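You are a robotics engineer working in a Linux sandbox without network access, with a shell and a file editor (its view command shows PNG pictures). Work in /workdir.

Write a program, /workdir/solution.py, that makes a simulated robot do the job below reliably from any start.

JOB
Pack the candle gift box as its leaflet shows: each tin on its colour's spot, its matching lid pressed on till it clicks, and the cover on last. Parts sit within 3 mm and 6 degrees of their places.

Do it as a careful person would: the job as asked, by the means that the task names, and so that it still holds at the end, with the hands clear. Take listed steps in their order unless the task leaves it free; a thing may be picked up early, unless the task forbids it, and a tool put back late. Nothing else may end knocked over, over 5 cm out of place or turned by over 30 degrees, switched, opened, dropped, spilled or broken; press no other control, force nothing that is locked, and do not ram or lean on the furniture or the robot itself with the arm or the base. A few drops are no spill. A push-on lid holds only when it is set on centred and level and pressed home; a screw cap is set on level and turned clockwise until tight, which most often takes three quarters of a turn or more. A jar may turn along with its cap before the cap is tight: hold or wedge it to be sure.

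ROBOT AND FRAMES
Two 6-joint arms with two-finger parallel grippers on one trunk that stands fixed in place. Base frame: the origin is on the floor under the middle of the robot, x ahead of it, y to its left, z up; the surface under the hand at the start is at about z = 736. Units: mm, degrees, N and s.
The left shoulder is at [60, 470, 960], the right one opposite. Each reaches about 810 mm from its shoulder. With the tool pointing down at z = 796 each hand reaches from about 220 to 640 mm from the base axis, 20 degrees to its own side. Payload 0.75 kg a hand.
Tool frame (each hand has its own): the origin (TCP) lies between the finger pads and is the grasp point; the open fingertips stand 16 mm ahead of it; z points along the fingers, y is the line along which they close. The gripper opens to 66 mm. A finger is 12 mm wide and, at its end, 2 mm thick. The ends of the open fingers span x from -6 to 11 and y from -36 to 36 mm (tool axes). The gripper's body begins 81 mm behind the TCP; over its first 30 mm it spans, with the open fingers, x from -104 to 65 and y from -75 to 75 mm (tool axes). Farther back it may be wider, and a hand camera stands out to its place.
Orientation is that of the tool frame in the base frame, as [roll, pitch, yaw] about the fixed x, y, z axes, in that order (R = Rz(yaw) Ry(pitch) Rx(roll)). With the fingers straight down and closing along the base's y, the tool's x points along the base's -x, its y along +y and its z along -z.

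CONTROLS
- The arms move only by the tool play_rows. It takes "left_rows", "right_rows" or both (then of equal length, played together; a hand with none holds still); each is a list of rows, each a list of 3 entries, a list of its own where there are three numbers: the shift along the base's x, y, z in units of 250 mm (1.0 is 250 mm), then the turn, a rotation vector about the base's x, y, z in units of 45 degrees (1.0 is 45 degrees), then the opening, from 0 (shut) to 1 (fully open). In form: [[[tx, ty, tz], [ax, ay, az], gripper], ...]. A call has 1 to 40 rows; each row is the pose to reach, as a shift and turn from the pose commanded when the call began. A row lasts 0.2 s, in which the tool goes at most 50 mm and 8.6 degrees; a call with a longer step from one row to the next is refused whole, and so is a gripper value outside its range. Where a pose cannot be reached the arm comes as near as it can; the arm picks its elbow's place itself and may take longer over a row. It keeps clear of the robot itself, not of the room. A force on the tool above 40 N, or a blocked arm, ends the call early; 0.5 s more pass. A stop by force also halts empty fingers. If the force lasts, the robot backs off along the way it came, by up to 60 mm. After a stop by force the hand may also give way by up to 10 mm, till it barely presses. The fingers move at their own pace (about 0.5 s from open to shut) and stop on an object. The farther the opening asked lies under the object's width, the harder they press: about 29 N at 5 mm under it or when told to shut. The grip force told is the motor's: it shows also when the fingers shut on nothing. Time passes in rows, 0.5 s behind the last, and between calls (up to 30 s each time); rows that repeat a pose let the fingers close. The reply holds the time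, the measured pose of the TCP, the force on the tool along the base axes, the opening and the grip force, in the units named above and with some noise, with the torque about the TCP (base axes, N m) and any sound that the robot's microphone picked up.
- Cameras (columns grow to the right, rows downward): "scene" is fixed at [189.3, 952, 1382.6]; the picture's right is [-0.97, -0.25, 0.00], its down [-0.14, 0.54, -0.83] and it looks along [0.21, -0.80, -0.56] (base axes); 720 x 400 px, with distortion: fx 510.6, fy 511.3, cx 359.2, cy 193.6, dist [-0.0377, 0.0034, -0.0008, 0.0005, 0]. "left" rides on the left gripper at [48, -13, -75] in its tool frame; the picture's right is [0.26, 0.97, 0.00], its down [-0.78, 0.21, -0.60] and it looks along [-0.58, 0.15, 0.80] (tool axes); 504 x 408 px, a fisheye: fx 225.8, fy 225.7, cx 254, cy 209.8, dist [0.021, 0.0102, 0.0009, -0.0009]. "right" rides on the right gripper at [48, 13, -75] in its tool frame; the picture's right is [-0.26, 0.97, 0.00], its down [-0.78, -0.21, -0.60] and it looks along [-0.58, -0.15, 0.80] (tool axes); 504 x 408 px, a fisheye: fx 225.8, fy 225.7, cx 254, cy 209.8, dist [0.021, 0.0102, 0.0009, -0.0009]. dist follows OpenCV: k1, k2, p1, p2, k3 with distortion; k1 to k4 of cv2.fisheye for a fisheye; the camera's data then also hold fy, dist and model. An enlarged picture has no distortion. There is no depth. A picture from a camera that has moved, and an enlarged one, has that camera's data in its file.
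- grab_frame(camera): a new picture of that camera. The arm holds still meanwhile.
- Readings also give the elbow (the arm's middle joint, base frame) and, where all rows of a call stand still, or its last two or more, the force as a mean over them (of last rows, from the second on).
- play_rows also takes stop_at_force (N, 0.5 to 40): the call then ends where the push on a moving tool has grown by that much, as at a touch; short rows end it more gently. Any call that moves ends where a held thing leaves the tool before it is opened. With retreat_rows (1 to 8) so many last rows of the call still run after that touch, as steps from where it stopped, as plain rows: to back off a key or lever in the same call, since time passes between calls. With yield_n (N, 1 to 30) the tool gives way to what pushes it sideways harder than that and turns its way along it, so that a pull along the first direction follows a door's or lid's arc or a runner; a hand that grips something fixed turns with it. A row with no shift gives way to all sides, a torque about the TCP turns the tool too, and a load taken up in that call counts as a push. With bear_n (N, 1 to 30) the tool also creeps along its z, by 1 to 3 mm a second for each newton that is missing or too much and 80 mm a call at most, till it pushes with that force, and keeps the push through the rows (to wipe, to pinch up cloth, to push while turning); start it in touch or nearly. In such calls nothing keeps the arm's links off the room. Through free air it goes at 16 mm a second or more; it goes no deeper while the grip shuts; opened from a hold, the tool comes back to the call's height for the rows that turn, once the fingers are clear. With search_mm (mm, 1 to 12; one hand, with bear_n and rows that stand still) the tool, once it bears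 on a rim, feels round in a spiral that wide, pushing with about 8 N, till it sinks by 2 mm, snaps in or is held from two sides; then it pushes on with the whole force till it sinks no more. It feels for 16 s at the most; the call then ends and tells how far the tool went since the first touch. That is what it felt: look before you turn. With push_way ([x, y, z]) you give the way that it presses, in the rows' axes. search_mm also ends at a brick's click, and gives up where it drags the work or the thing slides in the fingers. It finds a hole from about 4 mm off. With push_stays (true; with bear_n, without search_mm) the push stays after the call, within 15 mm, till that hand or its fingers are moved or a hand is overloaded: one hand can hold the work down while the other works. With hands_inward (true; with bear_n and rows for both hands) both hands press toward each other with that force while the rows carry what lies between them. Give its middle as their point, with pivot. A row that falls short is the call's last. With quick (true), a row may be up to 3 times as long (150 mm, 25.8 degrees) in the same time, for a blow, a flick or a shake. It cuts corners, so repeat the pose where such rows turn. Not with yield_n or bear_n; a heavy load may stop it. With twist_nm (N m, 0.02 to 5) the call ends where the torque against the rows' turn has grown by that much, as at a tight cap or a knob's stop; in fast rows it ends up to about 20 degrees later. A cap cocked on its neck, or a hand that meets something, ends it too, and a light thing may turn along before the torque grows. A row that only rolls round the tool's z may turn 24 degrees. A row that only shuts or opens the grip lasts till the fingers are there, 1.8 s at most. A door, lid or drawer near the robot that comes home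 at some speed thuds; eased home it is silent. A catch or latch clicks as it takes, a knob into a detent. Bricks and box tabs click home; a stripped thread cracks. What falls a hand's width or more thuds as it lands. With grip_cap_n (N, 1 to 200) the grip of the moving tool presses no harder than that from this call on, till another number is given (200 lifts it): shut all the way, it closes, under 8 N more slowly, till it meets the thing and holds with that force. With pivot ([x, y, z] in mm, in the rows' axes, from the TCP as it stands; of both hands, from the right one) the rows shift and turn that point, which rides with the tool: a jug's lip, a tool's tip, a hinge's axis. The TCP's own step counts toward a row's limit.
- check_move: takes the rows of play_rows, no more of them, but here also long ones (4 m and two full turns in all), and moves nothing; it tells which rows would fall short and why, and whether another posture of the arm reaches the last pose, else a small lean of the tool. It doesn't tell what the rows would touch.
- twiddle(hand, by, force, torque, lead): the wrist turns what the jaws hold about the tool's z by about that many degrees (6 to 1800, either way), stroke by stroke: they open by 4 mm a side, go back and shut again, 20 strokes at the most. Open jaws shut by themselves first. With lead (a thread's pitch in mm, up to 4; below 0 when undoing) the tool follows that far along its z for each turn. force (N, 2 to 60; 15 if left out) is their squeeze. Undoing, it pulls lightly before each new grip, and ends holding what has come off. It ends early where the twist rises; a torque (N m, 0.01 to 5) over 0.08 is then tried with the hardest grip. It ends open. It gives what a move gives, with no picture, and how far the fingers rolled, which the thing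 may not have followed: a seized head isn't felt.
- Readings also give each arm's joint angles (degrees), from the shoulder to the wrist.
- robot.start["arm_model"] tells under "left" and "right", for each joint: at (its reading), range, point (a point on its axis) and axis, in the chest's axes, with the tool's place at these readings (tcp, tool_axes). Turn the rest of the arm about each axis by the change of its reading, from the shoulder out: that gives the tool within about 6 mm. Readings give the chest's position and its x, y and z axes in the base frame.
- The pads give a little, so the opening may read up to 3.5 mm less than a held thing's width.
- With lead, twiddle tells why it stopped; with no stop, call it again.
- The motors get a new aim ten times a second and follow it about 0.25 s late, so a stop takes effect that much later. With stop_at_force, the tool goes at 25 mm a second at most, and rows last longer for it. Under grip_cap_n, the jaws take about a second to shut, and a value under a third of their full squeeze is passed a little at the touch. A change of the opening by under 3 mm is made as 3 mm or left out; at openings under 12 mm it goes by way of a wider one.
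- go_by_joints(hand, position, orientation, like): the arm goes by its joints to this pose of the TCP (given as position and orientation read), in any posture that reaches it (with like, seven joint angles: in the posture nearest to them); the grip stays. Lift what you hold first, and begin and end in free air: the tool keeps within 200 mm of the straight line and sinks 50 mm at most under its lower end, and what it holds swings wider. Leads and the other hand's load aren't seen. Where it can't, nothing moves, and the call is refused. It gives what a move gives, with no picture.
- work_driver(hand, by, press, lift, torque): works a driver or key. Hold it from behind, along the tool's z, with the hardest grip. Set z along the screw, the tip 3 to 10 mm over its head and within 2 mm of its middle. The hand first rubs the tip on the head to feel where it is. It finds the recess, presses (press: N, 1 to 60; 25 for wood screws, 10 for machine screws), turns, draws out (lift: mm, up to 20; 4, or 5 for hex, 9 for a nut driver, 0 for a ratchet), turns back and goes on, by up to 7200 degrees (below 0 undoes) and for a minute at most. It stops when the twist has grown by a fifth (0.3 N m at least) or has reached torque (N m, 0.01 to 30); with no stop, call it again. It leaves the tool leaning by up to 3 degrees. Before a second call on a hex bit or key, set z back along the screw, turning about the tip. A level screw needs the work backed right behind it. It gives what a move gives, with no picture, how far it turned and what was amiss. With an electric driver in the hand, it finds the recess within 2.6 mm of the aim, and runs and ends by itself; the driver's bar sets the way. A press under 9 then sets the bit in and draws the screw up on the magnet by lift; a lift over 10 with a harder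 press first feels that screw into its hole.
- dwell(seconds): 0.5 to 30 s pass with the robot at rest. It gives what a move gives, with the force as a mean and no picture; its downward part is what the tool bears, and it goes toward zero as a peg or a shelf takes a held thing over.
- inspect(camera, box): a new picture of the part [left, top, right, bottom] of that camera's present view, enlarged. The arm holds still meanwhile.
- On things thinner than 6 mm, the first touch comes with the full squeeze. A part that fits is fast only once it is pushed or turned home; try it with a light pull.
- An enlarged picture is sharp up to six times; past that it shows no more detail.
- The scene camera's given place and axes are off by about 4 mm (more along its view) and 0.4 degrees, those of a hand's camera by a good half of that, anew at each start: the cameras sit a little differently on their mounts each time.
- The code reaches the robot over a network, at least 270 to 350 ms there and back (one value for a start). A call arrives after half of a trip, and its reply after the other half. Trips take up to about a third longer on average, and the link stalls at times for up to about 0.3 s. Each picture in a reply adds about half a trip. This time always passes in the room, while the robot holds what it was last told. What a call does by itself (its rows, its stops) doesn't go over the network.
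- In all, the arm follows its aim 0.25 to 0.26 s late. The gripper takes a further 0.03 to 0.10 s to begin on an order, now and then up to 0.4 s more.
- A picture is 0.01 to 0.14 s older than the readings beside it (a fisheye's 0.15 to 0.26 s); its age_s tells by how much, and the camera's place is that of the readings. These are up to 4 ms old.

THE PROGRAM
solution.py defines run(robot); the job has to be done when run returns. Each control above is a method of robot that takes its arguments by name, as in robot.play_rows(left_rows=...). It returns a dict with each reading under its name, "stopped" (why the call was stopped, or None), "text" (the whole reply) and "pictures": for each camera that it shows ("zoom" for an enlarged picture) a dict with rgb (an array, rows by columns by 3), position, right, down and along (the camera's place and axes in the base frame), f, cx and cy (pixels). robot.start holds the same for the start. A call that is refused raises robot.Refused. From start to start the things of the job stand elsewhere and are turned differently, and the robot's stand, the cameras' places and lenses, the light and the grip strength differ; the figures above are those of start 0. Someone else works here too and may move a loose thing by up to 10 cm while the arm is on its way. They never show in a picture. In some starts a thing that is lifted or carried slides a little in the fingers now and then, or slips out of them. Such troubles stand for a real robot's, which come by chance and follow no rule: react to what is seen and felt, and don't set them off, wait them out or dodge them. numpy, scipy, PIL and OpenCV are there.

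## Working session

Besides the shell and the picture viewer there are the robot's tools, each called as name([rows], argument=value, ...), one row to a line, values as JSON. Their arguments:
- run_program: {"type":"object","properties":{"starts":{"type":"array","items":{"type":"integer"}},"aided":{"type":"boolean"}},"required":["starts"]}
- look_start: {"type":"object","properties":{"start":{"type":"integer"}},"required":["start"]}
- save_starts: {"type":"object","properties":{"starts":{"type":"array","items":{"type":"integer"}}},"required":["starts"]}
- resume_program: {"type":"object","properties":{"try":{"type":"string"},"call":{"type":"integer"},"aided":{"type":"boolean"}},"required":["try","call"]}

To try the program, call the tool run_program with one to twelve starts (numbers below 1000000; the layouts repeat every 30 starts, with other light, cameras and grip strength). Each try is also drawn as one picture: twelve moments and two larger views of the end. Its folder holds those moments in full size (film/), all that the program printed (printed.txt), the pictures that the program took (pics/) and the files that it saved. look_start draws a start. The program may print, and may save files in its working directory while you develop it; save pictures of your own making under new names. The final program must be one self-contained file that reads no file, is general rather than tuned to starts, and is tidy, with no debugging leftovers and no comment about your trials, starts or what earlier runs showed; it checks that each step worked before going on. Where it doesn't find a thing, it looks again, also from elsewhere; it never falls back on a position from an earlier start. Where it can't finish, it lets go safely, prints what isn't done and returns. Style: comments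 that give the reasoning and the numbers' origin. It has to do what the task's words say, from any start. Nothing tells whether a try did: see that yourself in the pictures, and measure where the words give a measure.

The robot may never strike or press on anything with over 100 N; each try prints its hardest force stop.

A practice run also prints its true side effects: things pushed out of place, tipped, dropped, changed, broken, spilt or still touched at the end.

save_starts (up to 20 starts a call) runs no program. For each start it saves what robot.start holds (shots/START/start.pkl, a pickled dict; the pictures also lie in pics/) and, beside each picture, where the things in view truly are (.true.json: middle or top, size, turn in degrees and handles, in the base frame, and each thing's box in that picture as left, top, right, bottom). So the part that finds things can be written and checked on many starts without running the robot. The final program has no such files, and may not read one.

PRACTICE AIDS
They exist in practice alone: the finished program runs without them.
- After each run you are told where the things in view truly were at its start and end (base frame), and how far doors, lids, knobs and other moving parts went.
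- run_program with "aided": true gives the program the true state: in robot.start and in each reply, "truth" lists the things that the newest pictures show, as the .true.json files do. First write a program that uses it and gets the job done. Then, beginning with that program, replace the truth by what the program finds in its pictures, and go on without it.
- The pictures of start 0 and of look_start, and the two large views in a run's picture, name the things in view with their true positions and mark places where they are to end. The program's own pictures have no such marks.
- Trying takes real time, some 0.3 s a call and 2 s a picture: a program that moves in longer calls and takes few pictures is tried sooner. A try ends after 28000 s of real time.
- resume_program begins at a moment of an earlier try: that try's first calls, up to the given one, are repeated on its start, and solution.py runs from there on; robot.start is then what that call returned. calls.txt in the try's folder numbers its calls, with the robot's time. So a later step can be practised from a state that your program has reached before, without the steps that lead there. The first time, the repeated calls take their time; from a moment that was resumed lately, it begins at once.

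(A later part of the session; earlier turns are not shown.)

run_program(starts=[30,33,36,37,41,43], aided=true)

```text
start 30: the program ran to its end; ended at 2895 s after 1304 calls; force stops 0; side effects: pm tube3 was pushed out of place; picture: runs/019_start30/film.png
truly, at the start (base frame, mm): teal gift box middle [539.0, 181.0, 750.0], turned -95.0 degrees; long divider middle [421.0, 411.0, 753.0], turned -88.0 degrees; short divider middle [385.0, 410.0, 753.0], turned -88.0 degrees; short divider middle [349.0, 408.0, 753.0], turned -88.0 degrees; purple candle tin middle [611.0, -94.0, 755.0], turned -132.0 degrees; pink candle tin middle [437.0, -169.0, 755.0], turned -105.0 degrees; yellow candle tin middle [617.0, -186.0, 755.0], turned -102.0 degrees; green candle tin middle [514.0, -87.0, 755.0], turned -93.0 degrees; blue candle tin middle [572.0, -10.0, 755.0], turned -75.0 degrees; orange candle tin middle [523.0, -174.0, 755.0], turned -47.0 degrees; long matchbox middle [369.0, 190.0, 755.0], turned -94.0 degrees; teal box cover middle [564.0, 423.0, 762.0], turned -92.0 degrees; purple tin lid middle [356.0, -8.0, 741.0], turned -87.0 degrees; pink tin lid middle [431.0, -72.0, 741.0], turned -94.0 degrees; yellow tin lid middle [359.0, -168.0, 741.0], turned -85.0 degrees; green tin lid middle [383.0, 85.0, 741.0], turned -95.0 degrees
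truly, at the end (base frame, mm): teal gift box middle [540.0, 178.0, 750.0], turned -94.0 degrees; long divider middle [542.0, 192.0, 751.0], turned -94.0 degrees; short divider middle [539.0, 162.0, 751.0], turned -4.0 degrees; pink candle tin middle [570.0, 190.0, 758.0], turned -110.0 degrees; yellow candle tin middle [567.0, 131.0, 758.0], turned 78.0 degrees; blue candle tin middle [511.0, 195.0, 758.0], turned -79.0 degrees; orange candle tin middle [505.0, 135.0, 758.0], turned -23.0 degrees; long matchbox middle [533.0, 88.0, 758.0], turned 176.0 degrees; teal box cover middle [532.0, 217.0, 791.0], turned -95.0 degrees; purple tin lid middle [574.0, 251.0, 774.0], turned -54.0 degrees; pink tin lid middle [570.0, 190.0, 774.0], turned -84.0 degrees; yellow tin lid middle [567.0, 131.0, 774.0], turned -42.0 degrees; green tin lid middle [515.0, 255.0, 774.0], turned -116.0 degrees; blue tin lid middle [511.0, 195.0, 774.0], turned 13.0 degrees; orange tin lid middle [505.0, 135.0, 774.0], turned -81.0 degrees; red tip plug middle [329.0, -395.0, 745.0], turned -92.0 degrees
Setback: staged
Setback: staged
Setback: the matchbox is nowhere to be seen
Setback: the matchbox is nowhere to be seen
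Setback: staged
Setback: the orange tin is nowhere to be seen
Setback: the orange tin is nowhere to be seen
Setback: the orange tin is nowhere to be seen
Setback: the orange tin is nowhere to be seen
Setback: the orange tin is nowhere to be seen
Setback: the orange tin is nowhere to be seen
Setback: the orange tin is nowhere to be seen
Setback: the orange tin is nowhere to be seen
Not done: yellow tin, cover
{'yellow tin': [(330, 92, 90), (362, 90, 90), (382, 0, 0), (404, 0, 0)], 'matchbox': [(916, 91, 90), (935, 89, 90), (954, 0, 0)], 'cover': []}
TRUE 15 [('cover', (41.9, 13)), ('orange tin', (2.4, 0)), ('yellow tin', (2.0, 0))] tilt 13
{'BLOCKED': 2, 'CENTRE': 0, 'FIND': 22, 'REFIT': 14, 'DRAW': 0}

start 33: the program ran to its end; ended at 3031 s after 1417 calls; force stops 0; side effects: pm tube3 was pushed out of place; picture: runs/019_start33/film.png
truly, at the start (base frame, mm): teal gift box middle [522.0, 144.0, 759.0], turned -100.0 degrees; long divider middle [479.0, 384.0, 761.0], turned -96.0 degrees; short divider middle [443.0, 387.0, 761.0], turned -96.0 degrees; short divider middle [407.0, 391.0, 761.0], turned -96.0 degrees; purple candle tin middle [614.0, -130.0, 763.0], turned -136.0 degrees; pink candle tin middle [438.0, -197.0, 763.0], turned -119.0 degrees; yellow candle tin middle [683.0, -220.0, 763.0], turned -92.0 degrees; green candle tin middle [530.0, -122.0, 763.0], turned -85.0 degrees; blue candle tin middle [533.0, -41.0, 763.0], turned -69.0 degrees; orange candle tin middle [522.0, -205.0, 763.0], turned -51.0 degrees; long matchbox middle [382.0, 212.0, 763.0], turned -78.0 degrees; teal box cover middle [593.0, 391.0, 771.0], turned -95.0 degrees; purple tin lid middle [378.0, -15.0, 749.0], turned -86.0 degrees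; pink tin lid middle [441.0, -120.0, 749.0], turned -98.0 degrees; yellow tin lid middle [343.0, -194.0, 749.0], turned -88.0 degrees; green tin lid middle [391.0, 67.0, 749.0], turned -103.0 degrees
truly, at the end (base frame, mm): teal gift box middle [523.0, 144.0, 759.0], turned -101.0 degrees; long divider middle [526.0, 157.0, 759.0], turned -101.0 degrees; short divider middle [520.0, 128.0, 759.0], turned -11.0 degrees; short divider middle [531.0, 187.0, 759.0], turned -10.0 degrees; purple candle tin middle [565.0, 210.0, 766.0], turned -86.0 degrees; pink candle tin middle [554.0, 152.0, 766.0], turned -98.0 degrees; yellow candle tin middle [543.0, 92.0, 766.0], turned -50.0 degrees; blue candle tin middle [494.0, 162.0, 766.0], turned -51.0 degrees; orange candle tin middle [485.0, 104.0, 766.0], turned -134.0 degrees; long matchbox middle [505.0, 54.0, 766.0], turned 170.0 degrees; teal box cover middle [537.0, 222.0, 794.0], turned -98.0 degrees; purple tin lid middle [565.0, 210.0, 783.0], turned -81.0 degrees; pink tin lid middle [554.0, 152.0, 783.0], turned -77.0 degrees; yellow tin lid middle [543.0, 92.0, 783.0], turned -38.0 degrees; green tin lid middle [506.0, 221.0, 783.0], turned -97.0 degrees; blue tin lid middle [494.0, 162.0, 783.0], turned -113.0 degrees
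Setback: staged
Setback: staged
Setback: something is in the left hand's way
Setback: the orange tin does not sit right
Setback: the matchbox is not where it was
Setback: the matchbox is not where it was
Setback: staged
Setback: the blue tin is nowhere to be seen
Setback: the blue tin is nowhere to be seen
Setback: the blue tin is nowhere to be seen
Setback: the blue tin is nowhere to be seen
Setback: the blue tin is nowhere to be seen
Setback: the blue tin is nowhere to be seen
Setback: the blue tin is nowhere to be seen
Setback: the blue tin is nowhere to be seen
Setback: the blue tin is nowhere to be seen
Setback: the blue tin is nowhere to be seen
Not done: pink tin, cover
{'orange tin': [(148, 151, 153), (166, 90, 90), (187, 0, 0), (890, 0, 0)], 'matchbox': [(934, 90, 90), (956, 88, 89), (958, 93, 89), (965, 91, 89), (982, 89, 90), (1000, 0, 180)], 'cover': []}
TRUE 15 [('cover', (79.6, 12)), ('purple lid', (2.2, 0)), ('green lid', (2.2, 0))] tilt 180
{'BLOCKED': 2, 'CENTRE': 1, 'FIND': 27, 'REFIT': 13, 'DRAW': 0}

start 36: the program ran to its end; ended at 1583 s after 800 calls; force stops 0; side effects: none; picture: runs/019_start36/film.png
truly, at the start (base frame, mm): teal gift box middle [501.0, 179.0, 761.0], turned -93.0 degrees; long divider middle [457.0, 413.0, 764.0], turned -85.0 degrees; short divider middle [421.0, 410.0, 764.0], turned -85.0 degrees; short divider middle [386.0, 407.0, 764.0], turned -85.0 degrees; purple candle tin middle [624.0, -78.0, 765.0], turned -131.0 degrees; pink candle tin middle [453.0, -150.0, 765.0], turned -111.0 degrees; yellow candle tin middle [719.0, -163.0, 765.0], turned -134.0 degrees; green candle tin middle [540.0, -76.0, 765.0], turned -80.0 degrees; blue candle tin middle [537.0, 4.0, 765.0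], turned -69.0 degrees; orange candle tin middle [538.0, -160.0, 765.0], turned -46.0 degrees; long matchbox middle [384.0, 224.0, 766.0], turned -100.0 degrees; teal box cover middle [566.0, 438.0, 773.0], turned -91.0 degrees; purple tin lid middle [369.0, 13.0, 752.0], turned -70.0 degrees; pink tin lid middle [456.0, -69.0, 752.0], turned -98.0 degrees; yellow tin lid middle [350.0, -161.0, 752.0], turned -96.0 degrees; green tin lid middle [385.0, 94.0, 752.0], turned -90.0 degrees
truly, at the end (base frame, mm): teal gift box middle [502.0, 179.0, 761.0], turned -93.0 degrees; long divider middle [503.0, 192.0, 762.0], turned -92.0 degrees; short divider middle [502.0, 162.0, 762.0], turned -3.0 degrees; short divider middle [504.0, 222.0, 762.0], turned -3.0 degrees; purple candle tin middle [535.0, 251.0, 768.0], turned -93.0 degrees; pink candle tin middle [533.0, 191.0, 768.0], turned -72.0 degrees; yellow candle tin middle [530.0, 131.0, 768.0], turned -95.0 degrees; green candle tin middle [475.0, 254.0, 768.0], turned -162.0 degrees; blue candle tin middle [471.0, 194.0, 768.0], turned -57.0 degrees; orange candle tin middle [470.0, 133.0, 768.0], turned -5.0 degrees; long matchbox middle [367.0, 280.0, 761.0], turned -80.0 degrees; teal box cover middle [566.0, 438.0, 773.0], turned -91.0 degrees; purple tin lid middle [535.0, 251.0, 785.0], turned -20.0 degrees; pink tin lid middle [533.0, 191.0, 785.0], turned -89.0 degrees; yellow tin lid middle [530.0, 131.0, 785.0], turned -52.0 degrees; green tin lid middle [475.0, 254.0, 785.0], turned -151.0 degrees
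Setback: staged
Setback: staged
Setback: the fingers did not close well on the matchbox
Setback: the matchbox is not where it was
Setback: the matchbox is not where it was
Setback: the fingers did not close well on the matchbox
Setback: the fingers did not close well on the matchbox
Setback: the matchbox is not where it was
Setback: the fingers did not close well on the matchbox
Setback: the fingers did not close well on the matchbox
Not done: matchbox, cover
{'green tin': [(234, 0, 0)], 'matchbox': [(704, 90, 90), (722, 96, 111), (736, 105, 111), (740, 108, 111), (744, 109, 111), (752, 108, 111), (760, 109, 111), (784, 109, 111), (792, 109, 111)]}
TRUE 15 [('cover', (267.3, 0)), ('matchbox', (232.0, 111)), ('blue tin', (1.8, 0))] tilt 111
{'BLOCKED': 0, 'CENTRE': 1, 'FIND': 8, 'REFIT': 8, 'DRAW': 0}

start 37: the program ran to its end; ended at 1496 s after 746 calls; force stops 0; side effects: none; picture: runs/019_start37/film.png
truly, at the start (base frame, mm): teal gift box middle [510.0, 176.0, 760.0], turned -86.0 degrees; long divider middle [367.0, 416.0, 762.0], turned -87.0 degrees; short divider middle [331.0, 414.0, 762.0], turned -87.0 degrees; short divider middle [295.0, 411.0, 762.0], turned -87.0 degrees; purple candle tin middle [587.0, -75.0, 764.0], turned -129.0 degrees; pink candle tin middle [415.0, -148.0, 764.0], turned -90.0 degrees; yellow candle tin middle [691.0, -83.0, 764.0], turned -106.0 degrees; green candle tin middle [503.0, -76.0, 764.0], turned -78.0 degrees; blue candle tin middle [493.0, 13.0, 764.0], turned -68.0 degrees; orange candle tin middle [506.0, -164.0, 764.0], turned -41.0 degrees; long matchbox middle [314.0, 228.0, 764.0], turned -63.0 degrees; teal box cover middle [470.0, 419.0, 772.0], turned -90.0 degrees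; purple tin lid middle [310.0, 13.0, 750.0], turned -79.0 degrees; pink tin lid middle [420.0, -67.0, 750.0], turned -90.0 degrees; yellow tin lid middle [343.0, -181.0, 750.0], turned -87.0 degrees; green tin lid middle [368.0, 105.0, 750.0], turned -65.0 degrees
truly, at the end (base frame, mm): teal gift box middle [510.0, 175.0, 760.0], turned -86.0 degrees; teal box cover middle [510.0, 173.0, 787.0], turned -86.0 degrees; red tip plug middle [323.0, -392.0, 754.0], turned -89.0 degrees; mould tube middle [322.0, -313.0, 778.0], turned -89.0 degrees; divider rack middle [331.0, 414.0, 750.0], turned -86.0 degrees; brass wing nut middle [310.0, -530.0, 754.0], turned -77.0 degrees; red tip plug middle [401.0, -391.0, 754.0], turned -89.0 degrees; mould tube middle [400.0, -312.0, 778.0], turned -89.0 degrees; blue candle middle [280.0, 651.0, 803.0], turned -89.0 degrees; yellow candle middle [326.0, 652.0, 803.0], turned -89.0 degrees; red tip plug middle [479.0, -390.0, 754.0], turned -89.0 degrees; mould tube middle [478.0, -311.0, 778.0], turned -89.0 degrees; mould stand middle [402.0, -599.0, 800.0], turned -89.0 degrees; candle rack middle [281.0, 679.0, 753.0], turned -89.0 degrees; toadstool stem middle [378.0, 709.0, 782.0], turned -89.0 degrees; red tip plug middle [557.0, -388.0, 754.0], turned -89.0 degrees
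Setback: staged
Setback: staged
Setback: staged
The gift box is packed.
{'pink tin': [(254, 91, 90), (271, 91, 90), (289, 0, 0)], 'matchbox': [(658, 0, 0)], 'cover': [(714, 15, 15)]}
TRUE 17 [('orange lid', (267.0, 0)), ('purple tin', (2.2, 0)), ('purple lid', (2.2, 0))] tilt 0
{'BLOCKED': 0, 'CENTRE': 0, 'FIND': 6, 'REFIT': 4, 'DRAW': 0}

start 41: the program ran to its end; ended at 1686 s after 835 calls; force stops 0; side effects: none; picture: runs/019_start41/film.png
truly, at the start (base frame, mm): teal gift box middle [552.0, 144.0, 750.0], turned -87.0 degrees; long divider middle [487.0, 384.0, 752.0], turned -96.0 degrees; short divider middle [451.0, 387.0, 752.0], turned -96.0 degrees; short divider middle [415.0, 391.0, 752.0], turned -96.0 degrees; purple candle tin middle [619.0, -134.0, 754.0], turned -142.0 degrees; pink candle tin middle [436.0, -198.0, 754.0], turned -118.0 degrees; yellow candle tin middle [724.0, -182.0, 754.0], turned -77.0 degrees; green candle tin middle [528.0, -123.0, 754.0], turned -84.0 degrees; blue candle tin middle [536.0, -39.0, 754.0], turned -67.0 degrees; orange candle tin middle [520.0, -206.0, 754.0], turned -50.0 degrees; long matchbox middle [391.0, 165.0, 754.0], turned -68.0 degrees; teal box cover middle [591.0, 388.0, 762.0], turned -95.0 degrees; purple tin lid middle [365.0, -29.0, 740.0], turned -103.0 degrees; pink tin lid middle [450.0, -114.0, 740.0], turned -102.0 degrees; yellow tin lid middle [334.0, -193.0, 740.0], turned -93.0 degrees; green tin lid middle [411.0, 51.0, 740.0], turned -79.0 degrees
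truly, at the end (base frame, mm): teal gift box middle [552.0, 143.0, 750.0], turned -87.0 degrees; teal box cover middle [551.0, 143.0, 777.0], turned -87.0 degrees; mould tube middle [322.0, -338.0, 768.0], turned -95.0 degrees; red tip plug middle [314.0, -417.0, 744.0], turned -95.0 degrees; mould tube middle [399.0, -345.0, 768.0], turned -95.0 degrees; red tip plug middle [392.0, -424.0, 744.0], turned -95.0 degrees; brass wing nut middle [286.0, -553.0, 744.0], turned -83.0 degrees; mould tube middle [477.0, -353.0, 768.0], turned -95.0 degrees; red tip plug middle [469.0, -431.0, 744.0], turned -95.0 degrees; divider rack middle [453.0, 387.0, 740.0], turned -95.0 degrees; mould stand middle [369.0, -631.0, 790.0], turned -95.0 degrees; candle rack middle [391.0, 653.0, 743.0], turned -95.0 degrees; mould tube middle [555.0, -360.0, 768.0], turned -95.0 degrees; red tip plug middle [547.0, -439.0, 744.0], turned -95.0 degrees; pouring plate middle [494.0, -643.0, 750.0], turned -95.0 degrees; plate rest middle [494.0, -643.0, 739.0], turned -95.0 degrees
Setback: staged
Setback: staged
Setback: staged
The gift box is packed.
{'yellow tin': [(290, 0, 0)], 'matchbox': [(722, 0, 33)], 'cover': [(807, 13, 13)]}
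TRUE 15 [('pink tin', (1.2, 0)), ('matchbox', (1.2, 180)), ('pink lid', (1.2, 0))] tilt 180
{'BLOCKED': 1, 'CENTRE': 1, 'FIND': 7, 'REFIT': 7, 'DRAW': 0}

start 43: the program ran to its end; ended at 2780 s after 1242 calls; force stops 0; side effects: none; picture: runs/019_start43/film.png
truly, at the start (base frame, mm): teal gift box middle [553.0, 140.0, 762.0], turned -101.0 degrees; long divider middle [474.0, 364.0, 764.0], turned -98.0 degrees; short divider middle [439.0, 369.0, 764.0], turned -98.0 degrees; short divider middle [403.0, 374.0, 764.0], turned -98.0 degrees; purple candle tin middle [613.0, -142.0, 766.0], turned -136.0 degrees; pink candle tin middle [434.0, -209.0, 766.0], turned -128.0 degrees; yellow candle tin middle [702.0, -212.0, 766.0], turned -100.0 degrees; green candle tin middle [533.0, -134.0, 766.0], turned -90.0 degrees; blue candle tin middle [558.0, -33.0, 766.0], turned -77.0 degrees; orange candle tin middle [520.0, -214.0, 766.0], turned -67.0 degrees; long matchbox middle [417.0, 162.0, 766.0], turned -104.0 degrees; teal box cover middle [598.0, 376.0, 774.0], turned -96.0 degrees; purple tin lid middle [367.0, -40.0, 752.0], turned -101.0 degrees; pink tin lid middle [448.0, -115.0, 752.0], turned -93.0 degrees; yellow tin lid middle [348.0, -206.0, 752.0], turned -99.0 degrees; green tin lid middle [382.0, 46.0, 752.0], turned -118.0 degrees
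truly, at the end (base frame, mm): teal gift box middle [557.0, 139.0, 762.0], turned -101.0 degrees; long divider middle [560.0, 153.0, 762.0], turned -100.0 degrees; short divider middle [554.0, 122.0, 762.0], turned -11.0 degrees; short divider middle [565.0, 182.0, 762.0], turned -10.0 degrees; purple candle tin middle [598.0, 206.0, 769.0], turned -112.0 degrees; pink candle tin middle [589.0, 148.0, 769.0], turned -108.0 degrees; yellow candle tin middle [577.0, 88.0, 769.0], turned -76.0 degrees; blue candle tin middle [529.0, 158.0, 769.0], turned -14.0 degrees; orange candle tin middle [518.0, 100.0, 769.0], turned 15.0 degrees; long matchbox middle [540.0, 49.0, 769.0], turned -11.0 degrees; teal box cover middle [553.0, 178.0, 803.0], turned -101.0 degrees; purple tin lid middle [598.0, 206.0, 786.0], turned -82.0 degrees; pink tin lid middle [589.0, 148.0, 786.0], turned -83.0 degrees; yellow tin lid middle [577.0, 88.0, 786.0], turned -65.0 degrees; green tin lid middle [541.0, 217.0, 786.0], turned -114.0 degrees; blue tin lid middle [529.0, 158.0, 786.0], turned -120.0 degrees
Setback: staged
Setback: staged
Setback: the matchbox is not where it was
Setback: staged
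Setback: the orange tin is nowhere to be seen
Setback: the orange tin is nowhere to be seen
Setback: the orange tin is nowhere to be seen
Setback: the orange tin is nowhere to be seen
Setback: the orange tin is nowhere to be seen
Setback: the orange tin is nowhere to be seen
Setback: the orange tin is nowhere to be seen
Setback: the orange tin is nowhere to be seen
Setback: the orange tin is nowhere to be seen
Setback: the orange tin is nowhere to be seen
Not done: orange tin, cover
{'blue tin': [(176, 34, 34), (193, 0, 0)], 'matchbox': [(729, 65, 115), (746, 91, 90), (767, 91, 89), (769, 91, 89), (788, 88, 90), (806, 0, 180)], 'cover': []}
TRUE 16 [('cover', (41.6, 13)), ('purple lid', (3.0, 0)), ('purple tin', (2.8, 0))] tilt 180
{'BLOCKED': 2, 'CENTRE': 1, 'FIND': 17, 'REFIT': 2, 'DRAW': 0}
```

```bash
cd /workdir && wc -l src/*.py && ls
```

```text
    16 src/00_head.py
   113 src/10_geom.py
    96 src/20_solids.py
   178 src/30_things.py
   283 src/40_world.py
   308 src/50_arm.py
   179 src/60_sight.py
   253 src/65_scene.py
   279 src/70_plan.py
   335 src/80_job.py
   239 src/90_run.py
  2279 total
build.py
cal.py
dev.py
devtail.py
ed.py
ev.py
exp_fall.py
fal.py
lib.py
mont.py
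n.sh
old
ov.py
pics
pl.py
pl2.py
rp.py
rp2.py
runs
shots
sl.py
solution.py
src
start0
tmp
tr.py
tt.py
why.py
```

```bash
cd /workdir && cat src/90_run.py
```

```text
# ---------------------------------------------------------------- the job

TURNS = 10          # actions spent on one part before the job is given up
CENTRED = 2.0       # mm; leaves a millimetre of the allowed three for the cameras' error
# Shifts of the box (mm), all well short of the 5 cm by which a thing may end out of place.
DRAWS = ((-33, 8), (-22, 22), (-22, -22), (-18, 0), (0, 28))


class Job(Hands):
    """Works through the leaflet, always at the first step that is not seen to be done."""

    def __init__(self, robot):
        super().__init__(robot)
        scene, box, depth = self.scene, self.scene.box, BOX_RIM - BOX_FLOOR
        places = [flat(WELL_MIDDLE, 0, BOX_FLOOR)] + [flat(x, 0, BOX_FLOOR, 90) for x in CROSSINGS]
        # How well each is lined up is about half of its clearance.
        self.seats = {d: Seat(box, T, depth, 0.8, play=spread(0.5, 0.3, 0, 0.6, 0, 0.15))
                      for d, T in zip(scene.dividers, places)}
        for c, tin in scene.tins.items():
            self.seats[tin] = Seat(box, flat(*SPOTS[c], BOX_FLOOR), depth, 1.1,
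                                   play=spread(1.2, 1.2, 0, 0, 0, 0), middle=SPOTS[c])
        for c, lid in scene.lids.items():
            # An unpressed lid rests 1.5 mm high.
            self.seats[lid] = Seat(scene.tins[c], flat(0, 0, LID_SEAT + 1.5), TIN_TOP - LID_SEAT, 0.9, 4.0,
                                   middle=SPOTS[c])
        pocket = (np.mean(POCKET_X), 0)
        self.seats[scene.matchbox] = Seat(box, flat(*pocket, BOX_FLOOR, 90), depth, 1.1,
                                          play=spread(1.5, 1, 0, 0, 0, 0.8), middle=pocket)
        self.seats[scene.cover] = Seat(box, flat(0, 0, COVER_SEAT), 32, 1.0,
                                       play=spread(0.8, 0.8, 0, 0, 0, 0.5), middle=(0, 0))
        self.current = None     # the part that is being worked on
        self.box_home = None    # where the box stood before it was first drawn
        self.turns = dict.fromkeys([*self.seats, None], 0)
        self.centrings = dict.fromkeys(self.seats, 0)

    def is_in(self, body):
        seat = self.seats[body]
        return body.parent is seat.parent and seat.error(body, body.pose)[0] < PITCH / 2

    def is_askew(self, body):
        """Neither in a seat nor standing on the table."""
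        return body.parent is self.scene.table and (tilt_of(body.local) > 1 or body.local[2, 3] > 1)

    def is_done(self, body):
        if body.kind == "lid":
            return body not in self.scene.things
        seat, allowed = self.seats[body], CENTRED if self.centrings[body] < 2 else 3.0
        return self.is_in(body) and (not seat.middle or seat.error(body, body.pose)[0] < allowed)

    def to_do(self):
        """The contents are checked before the cover goes on; after that they are hidden."""
        return [] if self.is_in(self.scene.cover) else [body for body in self.seats if not self.is_done(body)]

    def take_stock(self):
        """Find whatever is missing. A part that lies in its seat belongs to it."""
        scene = self.scene
        for body in scene.things:
            if not body.known or body.astray or body.upset:
                self.find(body)
        for body, seat in self.seats.items():
            if body.parent is scene.table and seat.takes(body, body.pose):
                E = inv(seat.pose) @ body.pose
                self.world.put(body, seat.parent, seat.play, seat.local @ flat(*E[:2, 3] * bool(seat.middle)))
                if seat.parent is scene.box:
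                    scene.packed(body)

    def plan(self, body):
        """The next move for a part that is not in its seat."""
        planner = self.planner
        if tilt_of(body.pose) < 30:
            # A divider stands only in a slot, so it is passed on by the slot of its twin.
            stops = planner.free_seats(body, self.arms.values()) if body.kind != "divider" else [
                self.seats[d] for d in self.scene.dividers if d.solids is body.solids and not self.is_in(d)]
            move = planner.deliver(body, self.seats[body], stops)
            if move.arm or not self.is_askew(body):
                return move
        rightings = (planner.righting(body, body.pose, moves, limit)
                     for limit in (16, np.inf) for moves in (1, 2, 3) if body.kind in SIDE_GRIPS)
        return next((move for move in rightings if move.arm), Move())

    def choose(self, bodies):
        """Tins may go in in any order, and so may lids: one that is hard to get at waits,
        since the others may be in its way. One that has fallen is cleared away first."""
        best = (bodies[0], Move())
        for body in sorted(bodies, key=lambda b: not self.is_askew(b)):
            move = self.plan(body)
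            note('PLAN', body.name, move.cost, move.arm and (move.arm.hand, round(180 - tilt_of(move.held)), move.seat.parent.name, move.seat.pose[:2, 3], round(tilt_of(move.seat.pose))))  # DEV
            if move.cost < (np.inf if self.is_askew(body) else 16):
                return body, move
            if move.cost < best[1].cost:
                best = (body, move)
        return best

    def bring(self, body, move):
        if not move.arm:
            body.astray = True
            raise Trouble(f"no arm can bring the {body.name} to its place")
        note('MOVE', body.name)  # DEV
        self.take(body, move)
        move.arm.clicked = False
        self.set_down(move.arm, move.seat)
        if body.kind == "lid" and self.is_in(body):
            self.close(move.arm, body)

    def close(self, arm, lid):
        """Press a lid home. The click counts, even if the move then goes wrong."""
        tin = lid.parent
        try:
            self.press(arm, lid)
        finally:
            if arm.clicked:
                self.scene.closed(tin, lid)
        self.world.loosen(tin, tin.play)
        self.scene.look(arm)
        note('closed', self.scene.report.get(tin), np.array(self.seats[tin].error(tin, tin.pose)))  # DEV
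        if not arm.clicked:
            raise Trouble(f"the {lid.name} did not click")

    def centre(self, body):
        """Shift a part to the middle of its compartment without taking it out."""
        seat = self.seats[body]._replace(mouth=0, within=0.8)
        note('CENTRE', body.name, seat.error(body, body.pose)[0])  # DEV
        self.centrings[body] += 1
        move = self.planner.deliver(body, seat, [])
        if not move.arm:
            raise Trouble(f"no hand gets at the {body.name}")
        self.take(body, move)
        self.set_down(move.arm, seat, carry=False)

    def draw_box(self, body, cost):
        """Draw the box nearer if that makes a hard move much easier; tells if it did."""
        scene, planner, box = self.scene, self.planner, self.scene.box
        contents, start = [b for b in scene.things if box in b.lineage()], box.local
        home = start[:2, 3] if self.box_home is None else self.box_home
        for shift in DRAWS:
            seat = Seat(scene.table, flat(*home + shift, 0, yaw_of(start)))
            if planner.room(apply(seat.pose, skin(grid(*map(both, BOX_HALF), 10), 8)), 5, contents) > 0:
                box.local = seat.local
                easier = self.plan(body).cost < cost - 8
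                box.local = start
                move = planner.join(box, planner.holds(box, box.pose, WALL_GRIPS), seat)
                if easier and move.arm:
                    note('DRAW', shift, move.cost)  # DEV
                    self.box_home = home
                    self.slide(box, move)
                    return True
        return False

    def contents_in_order(self):
        """The last chance to see the contents, before the cover hides them."""
        for turn in (25, -25):
            self.glance(self.scene.box.pose[:3, 3], turn)
        self.take_stock()
        return self.to_do() == [self.scene.cover]

    def advance(self):
        """Do one action toward the first step that is not done."""
        self.current = body = self.to_do()[0]
        if self.is_in(body) and body.kind != "lid":
            self.centre(body)
        elif body is not self.scene.cover or self.is_askew(body) or self.contents_in_order():
            rest = [b for b in self.to_do()[1:] if b.colour and b.kind == body.kind and not self.is_in(b)]
            self.current, move = self.choose([body] + rest)
            if move.cost < 20 or not self.draw_box(self.current, move.cost):
                self.bring(self.current, move)

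    def spare_seat(self, arm):
        """Somewhere to put a held thing aside, the way up that it is held."""
        scene, body = self.scene, arm.held
        if body.kind == "divider":
            return Seat(scene.rack, flat(0, RACK_SLOTS[scene.dividers.index(body)], RACK_FLOOR), 9, 0.8, play=IN_RACK)
        for seat in self.planner.free_seats(body, self.arms.values()):
            if tilt_of(body.pose) > 45:
                seat = laid(body, seat, resting(body.pose))
            if self.planner.stance(arm, body, body.local, seat.pose, FULL_GAP)[0] < 16:
                return seat
        raise Trouble(f"there is no room for the {body.name}")

    def recover(self, last_resort):
        """Get both hands empty and into free air."""
        for arm in self.arms.values():
            if arm.held and not arm.holds():
                self.unseat(arm.held)
                arm.held = None
            if not arm.held and arm.opening == 0:
                arm.grip(arm.gap + LET_GO + 2, grip_cap_n=200)
            if arm.stopped or arm.pose[2, 3] < self.scene.table.local[2, 3] + BOW_TOP:
                arm.back_off(35)
        for arm in self.arms.values():
            if arm.held and last_resort:
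                self.put_by(arm)
            elif arm.held:
                self.set_down(arm, self.spare_seat(arm))

    def work(self):
        self.survey()
        setbacks = 0    # in a row, without the hands coming free in between
        while True:
            self.current = None
            try:
                if setbacks:
                    self.recover(setbacks > 2)
                setbacks = 0
                self.take_stock()
                if not len(self.planner.ground):
                    self.planner.map_table()
                    self.scene.leaflet.worth = 0
                if not self.to_do():
                    return
                self.advance()
            except Trouble as trouble:
                note('TROUBLE', trouble)  # DEV
                print(f"Setback: {trouble}")
                setbacks += 1
            self.turns[self.current] += 1
            if self.turns[self.current] >= TURNS:
                return

    def finish(self):
        for attempt in range(3):
            try:
                self.recover(attempt > 0)
                for arm in self.arms.values():
                    self.park(arm)
                break
            except Trouble as trouble:
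                print(f"Setback while clearing the hands: {trouble}")
        left = self.to_do()
        print("Not done: " + ", ".join(body.name for body in left) if left else "The gift box is packed.")


def run(robot):
    job = Job(robot)
    try:
        job.work()
    except Exception as error:      # whatever it is, the hands must still let go
        note(traceback.format_exc())  # DEV
        print(f"The job was broken off: {error!r}")
    job.finish()
```

```bash
cd /workdir && cat src/80_job.py
```

```text
# ---------------------------------------------------------------- handling

# Views as (x, y, height over the table, heading, lean). They differ in every joint,
# which is what tells the joints' errors apart.
SURVEY = {
    "right": [(400, -200, 150, 70, 15), (430, -60, 140, 35, 25), (440, -230, 150, -45, 5),
              (400, -50, 130, 90, 20), (420, -200, 150, 20, -5), (330, -250, 190, 0, 10)],
    "left": [(330, 330, 190, 0, 10), (400, 380, 150, 45, 5), (380, 180, 140, -30, 25),
             (400, 200, 130, -90, 20), (370, 300, 150, -70, 10), (400, 300, 150, -20, -5)],
}
PARK = {"left": (290, 440, 220, 0, 0), "right": (290, -420, 220, 0, 0)}
# One view takes in some 200 mm of table round the spot that it faces.
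SEARCH_SPOTS = grid((310, 490, 670), range(-280, 460, 180), 0)
# Distances and leans at which a spot shows just short of the fingertips, clear of them.
GLANCES = ((20, 0), (70, 15), (130, 30), (210, 40))
WATCHES = ((250, 40), (250, 30), (250, 20), (310, 40), (310, 28), (370, 40))   # the same for a hand that watches the other, outside of its sweep
FINGERTIP = np.array([7.0, 0.0, 15.7])


def in_hand(body, watched=True):
    """The doubt about a held thing; the pads fix it along their own line.

    The hand's own camera cannot tell a thing's tilt, and sees a divider only edge on.
    Unless the other hand watches, it is best to trust the grip in these.
    """
    if body.kind == "divider":
        return spread(1.5, 0.4, 1.5, 1, 1.5, 0.7) * (1 if watched else 0.1)
    return spread(2, 1, 2, *((1.5, 2.5) if watched else (0.4, 0.4)), 0 if body.colour else 1.5)


class Hands:
    """The single actions: looking, taking, setting down and pressing."""

    def __init__(self, robot):
        self.scene = scene = Scene(robot)
        self.robot, self.world, self.arms, self.planner = robot, scene.world, scene.arms, Planner(scene)

    def view(self, x, y, height, yaw, lean):
        return pose((x, y, self.scene.table.local[2, 3] + height), tool_axes(yaw, lean))

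    def other(self, arm):
        return self.arms["left" if arm.hand == "right" else "right"]

    def travel(self, arm, goal):
        arm.go(*self.planner.route(arm, goal))

    def park(self, arm):
        goal = self.view(*PARK[arm.hand])
        if norm(goal[:3, 3] - arm.pose[:3, 3]) > 30:
            self.travel(arm, goal)

    def make_way(self, arm, point):
        """Park the other arm, unless it is a good way off on its own side."""
        side = 1 if arm.hand == "left" else -1
        if side * (point[1] - self.other(arm).pose[1, 3]) < 330:
            self.park(self.other(arm))

    # -- looking

    def survey(self):
        scene = self.scene
        for hand, arm in self.arms.items():
            scene.digest(scene.take(arm, self.robot.start["pictures"][hand]))
        for hand, views in SURVEY.items():
            arm = self.arms[hand]
            self.other(arm).go(self.view(*PARK[self.other(arm).hand]))
            for view in views:
                arm.go(self.view(*view))
                scene.look(arm)
        scene.calibrate()

    def glance(self, point, turn=0):
        """Look at a spot with whichever hand gets nearest; gives a list of at most one picture."""
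        for distance, lean in GLANCES:
            for arm in sorted(self.arms.values(), key=lambda a: norm(a.shoulder - point)):
                goal = self.planner.viewpoint(arm, point, distance, lean, turn)
                if goal is not None:
                    self.make_way(arm, goal[:3, 3])
                    arm.opening = 1.0
                    self.travel(arm, goal)
                    return [self.scene.look(arm)]
        return []

    def find(self, body):
        """Look for a thing where it last was, then all over the table."""
        scene, last = self.scene, apply(body.pose, body.middle)
        note('FIND', body.name, last)  # DEV
        # Far from the kit there may be a wall or other people's things.
        kit = [*self.planner.ground, *(b.pose[:2, 3] for b in scene.things if b.known and b is not scene.leaflet)]
        spots = [spot for spot in SEARCH_SPOTS if not kit or norm(kit - spot[:2], axis=1).min() < 130]
        spots.sort(key=lambda spot: norm((spot - last)[:2]))
        for spot in ([last] if body.known else []) + spots:
            pictures = self.glance(spot)
            if not pictures:
                continue
            if scene.seen(body) and not body.upset:
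                return
            # One view can only hint at how a thing lies; it takes others to be sure.
            T = scene.seek_fallen(body, pictures) if body.kind in GRIPS else None
            if T is None and spot is not last:
                continue
            pictures = pictures if T is None else []
            for turn in (40, -40, 0):
                if len(pictures) < 3:
                    pictures += self.glance(spot if T is None else apply(T, body.middle), turn)
                if scene.seen(body) and not body.upset:
                    return
            T = scene.seek_fallen(body, pictures) if body.kind in GRIPS and pictures else None
            if T is not None:
                scene.adopt(body, T, pictures)
                return
        raise Trouble(f"the {body.name} is nowhere to be seen")

    def post_watcher(self, arm, seat):
        """Have the other hand's camera face a seat from the side; gives that arm or None."""
        watcher = self.other(arm)
        for distance, lean in WATCHES:
            goal = self.planner.viewpoint(watcher, seat.pose[:3, 3], distance, lean)
            if goal is not None and norm(goal[:3, 3] - arm.pose[:3, 3]) > 230:
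                if norm(goal[:3, 3] - watcher.pose[:3, 3]) > 15:
                    self.travel(watcher, goal)
                return watcher
        return None

    # -- taking

    def clasp(self, body, move):
        """Close the fingers on a thing as planned; gives its pose in the hand."""
        scene, (_, arm, grip, held, _) = self.scene, move
        tool = self.planner.stance(arm, body, held, body.pose, grip.gap)[1]
        if tool is None:
            raise Trouble(f"the {body.name} cannot be taken as planned")
        on_body = inv(body.pose) @ tool
        clear = min(apply(body.pose, body.corners)[:, 2].max() - apply(tool, PAD)[2], 20) + 9
        # The fingers come down on either side of the thing, also if it is tilted.
        way = unit(UP - tool[2, 1] * tool[:3, 1])

        def goal(height):
            return pose(way * height) @ body.pose @ on_body @ inv(arm.tool.local)

        def look():
            scene.look(arm)
            # From close by, the hand shades and mirrors in the thing, so fewer edges show.
            if not scene.seen(body, rigour=0.7) or norm((body.pose @ on_body - tool)[:3, 3]) > 10:
                body.astray = not scene.seen(body)
                raise Trouble(f"the {body.name} is not where it was")

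        self.make_way(arm, tool[:3, 3])
        arm.opening = 1.0
        self.travel(arm, goal(clear + 25))
        look()
        arm.opening = grip.gap / FULL_GAP
        arm.go(goal(clear), step=12, learn=0.8)
        look()
        arm.settle(goal(clear), 2.0)
        arm.go(goal(0), step=6)
        arm.settle(goal(0), 1.3)
        arm.grip(0, grip_cap_n=grip.force)
        note('gripped', body.name, arm.gap, tw(twist_to(arm.pose, goal(0))), arm.force)  # DEV
        # The pads give, so the gap reads up to 3.5 mm less than the width.
        if not max(0.6, grip.width - 3.5) < arm.gap < grip.width + 1.5:
            raise Trouble(f"the fingers did not close well on the {body.name}")
        local = inv(arm.tool.pose) @ body.pose @ on_body @ held
        local[1, 3] -= apply(local, grip.point)[1]
        return local

    def take(self, body, move):
        arm = move.arm
        self.world.put(body, arm.tool, 0.4 * in_hand(body, not body.colour), self.clasp(body, move))
        arm.held, arm.held_gap, arm.held_width, body.play = body, arm.gap, move.grip.width, in_hand(body)

    def slide(self, body, move):
        """Draw a thing over the table to a seat near by."""
        arm = move.arm
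        self.clasp(body, move)
        body.astray = True
        arm.go(flat(*(move.seat.pose - body.pose)[:2, 3], 0.5) @ arm.pose, step=5, learn=0)
        self.world.put(body, self.scene.table, standing(body), move.seat.local)
        arm.grip(move.grip.gap)
        arm.go(raised(arm.pose, 40), step=10, learn=0)
        arm.grip(FULL_GAP)
        self.scene.look(arm)

    # -- setting down

    def set_down(self, arm, seat, carry=True):
        """Bring the held thing to a seat, let it in, let go, and see that it sits there."""
        scene, body = self.scene, arm.held
        gap = arm.held_width + LET_GO
        tool = self.planner.stance(arm, body, body.local, seat.pose, gap, (1, 0.5, 0.1))[1] if carry else arm.pose
        if tool is None:
            raise Trouble(f"the {body.name} cannot be put there as it is held")
        local = seat.local @ flat(0, 0, 0, yaw_of(inv(seat.pose) @ tool @ body.local))
        if not body.colour:
            local = local @ flat(0, 0, 0, -wrap(yaw_of(local) - yaw_of(seat.local), 180))
        holder = next((b for b in (scene.box, scene.rack) if b in seat.parent.lineage()), None)
        # Lids and the cover hide their seats from the hand's own camera. Tins have room to spare.
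        watched = holder is scene.box and body.kind not in ("tin", "candle")

        def goal(height):
            return raised(seat.parent.pose @ local @ inv(arm.tool.local @ body.local), height)

        def look():
            pictures, seen = [], holder is None
            if watcher:
                corners = body.bounds.corners
                pictures.append(scene.peer(watcher, np.vstack([apply(body.pose, corners), apply(seat.pose, corners)])))
                note('  peer', scene.report.get(body), scene.report.get(holder), 'off', tw(twist_to(np.eye(4), inv(seat.parent.pose @ local) @ body.pose)))  # DEV
                seen = seen or scene.seen(holder)
            pictures.append(scene.look(arm))
            note('  own', scene.report.get(body), scene.report.get(seat.parent), 'off', tw(twist_to(np.eye(4), inv(seat.parent.pose @ local) @ body.pose)), 'slid', arm.held and tw(twist_to(first, body.local)), arm.gap, arm.force)  # DEV
            if arm.held and not (seen or scene.seen(holder)) and (watcher or scene.missed(holder)):
                holder.astray = True
                raise Trouble(f"the {holder.name} is not where it was")
            return pictures

        def follow():
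            self.world.loosen(body, 0.3 * in_hand(body, watcher))
            look()

        first = body.local  # DEV
        if carry:
            arm.go(raised(arm.pose, 25), step=10, learn=0.8)
        watcher = self.post_watcher(arm, seat) if watched else None
        if carry:
            if not watcher:
                self.make_way(arm, seat.pose[:3, 3])
            self.travel(arm, goal(seat.mouth + 22))
            if watched and not watcher:     # this hand has only now left the watcher's place
                watcher = self.post_watcher(arm, seat)
            self.world.loosen(body, in_hand(body, watcher))
            look()
            arm.go(goal(seat.mouth + 6), step=8, learn=0.8)
        follow()
        self.let_in(arm, seat, goal, follow)
        if seat.middle:
            self.true_up(arm, seat, follow)

        arm.held = None
        on_table = seat.parent is scene.table
        off = apply(inv(seat.parent.pose) @ body.pose, body.middle) - apply(local, body.middle)
        shift = flat(*off[:2]) if on_table or seat.middle else np.eye(4)
        play = seat.play if not on_table else standing(body) if tilt_of(local) < 1 else anyhow(body)
        self.world.put(body, seat.parent, play, shift @ local)
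        arm.grip(gap, grip_cap_n=200)
        arm.go(raised(arm.pose, 28 if tilt_of(local) < 1 else 45), step=10, learn=0)
        arm.grip(FULL_GAP)
        if seat.parent is scene.box:
            scene.packed(body)
        pictures = look()
        found = scene.gauge(body, pictures[::-1] if body.kind == "divider" else pictures)
        note('placed', body.name, np.array(seat.error(body, body.pose)))  # DEV
        if not on_table and (found is None or not seat.takes(body, body.parent.pose @ found)):
            self.unseat(body, found)
            raise Trouble(f"the {body.name} does not sit right")

    def put_by(self, arm):
        """The last resort: lower a held thing onto whatever is under it, and let go."""
        height = np.inf
        while arm.pose[2, 3] < height - 1.5:
            height = arm.pose[2, 3]
            arm.go(raised(arm.pose, -7), step=7, learn=0)
        self.unseat(arm.held)
        arm.held = None
        arm.grip(arm.held_width + LET_GO + 4, grip_cap_n=200)
        arm.back_off(50)

    def unseat(self, body, local=None):
        """Give up what is assumed about a thing, so that it is looked at afresh."""
        T = body.parent.pose @ (body.local if local is None else local)
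        self.world.put(body, self.scene.table, anyhow(body), inv(self.scene.table.pose) @ T)
        body.astray = body.upset = True

    def let_in(self, arm, seat, goal, follow):
        """Line the held thing up and lower it in stages; where it catches, lift and try again.

        The arm yields 1 mm to 1.4 N, so a stage of 9 mm presses with 13 N at most.
        """
        body, on_table = arm.held, seat.parent is self.scene.table
        for attempt in range(8 if body.kind == "divider" else 4):
            arm.settle(goal(seat.mouth + 2), seat.within, 6)
            for height in [*np.arange(seat.mouth - 9, 4, -9), 0.7 if seat.middle else -1.5]:
                arm.go(goal(height), step=20, learn=0)
                short = arm.pose[2, 3] - goal(height)[2, 3]
                note('  down', float(height), 'short', float(short), arm.force)  # DEV
                if short > 7 or short > 4 and arm.force[2] > 4.5:
                    break
            else:
                if arm.pose[2, 3] - goal(0)[2, 3] > 2:
                    arm.push(apply(arm.pose, PAD), -4 * UP)
                    note('  shove', arm.pose[2, 3] - goal(0)[2, 3], arm.force)  # DEV
            for holder in (self.scene.box, self.scene.rack):
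                if holder in seat.parent.lineage():
                    self.world.loosen(holder, 0.4 * standing(holder))
            follow()
            _, height, turn = seat.error(body, body.pose)
            # On the bare table, what stops a thing early can only be its own lowest corner.
            if height < seat.proud + 6 * attempt * on_table and (on_table or turn < 5):
                return
            note('BLOCKED')  # DEV
            arm.go(goal(seat.mouth + 7), step=8, learn=0)
            follow()
        raise Trouble(f"the {body.name} does not go in")

    def true_up(self, arm, seat, follow):
        """Shift a thing that is in, and still held, to the middle of its compartment."""
        body, box = arm.held, self.scene.box
        for _ in range(4):
            offset = (apply(box.pose, (*seat.middle, 0)) - apply(body.pose, body.middle))[:2]
            note('  true', offset)  # DEV
            if norm(offset) < 1.1:
                return
            arm.edge(flat(*offset, 0.5 - seat.error(body, body.pose)[1]) @ arm.pose, 0.9)
            if body.kind == "lid":      # it takes its tin along
                seat.parent.local = flat(*(inv(box.pose) @ body.pose)[:2, 3], BOX_FLOOR)
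            follow()

    def press(self, arm, lid):
        """Press on a lid's middle with the shut fingertips, harder and harder till it clicks."""
        axes, top = arm.pose[:3, :3], apply(lid.pose, UP * LID_HEIGHT)

        def goal(height):
            return pose(top + UP * height, axes) @ pose(-FINGERTIP)

        arm.grip(0)
        arm.go(goal(8), step=8, learn=0.8)
        arm.settle(goal(3), 1.5)
        # Push fits take up to about 25 N, and the robot stops at 40 N.
        for force in (7, 12, 18, 24, 29, 34):
            if not arm.clicked:
                arm.push(top, arm.force * (0.3, 0.3, 1) - UP * force)
                note('PUSH', force, arm.force, tw(twist_to(goal(0), arm.pose)))  # DEV
        arm.go(goal(22), step=10, learn=0)
        arm.grip(FULL_GAP)
```

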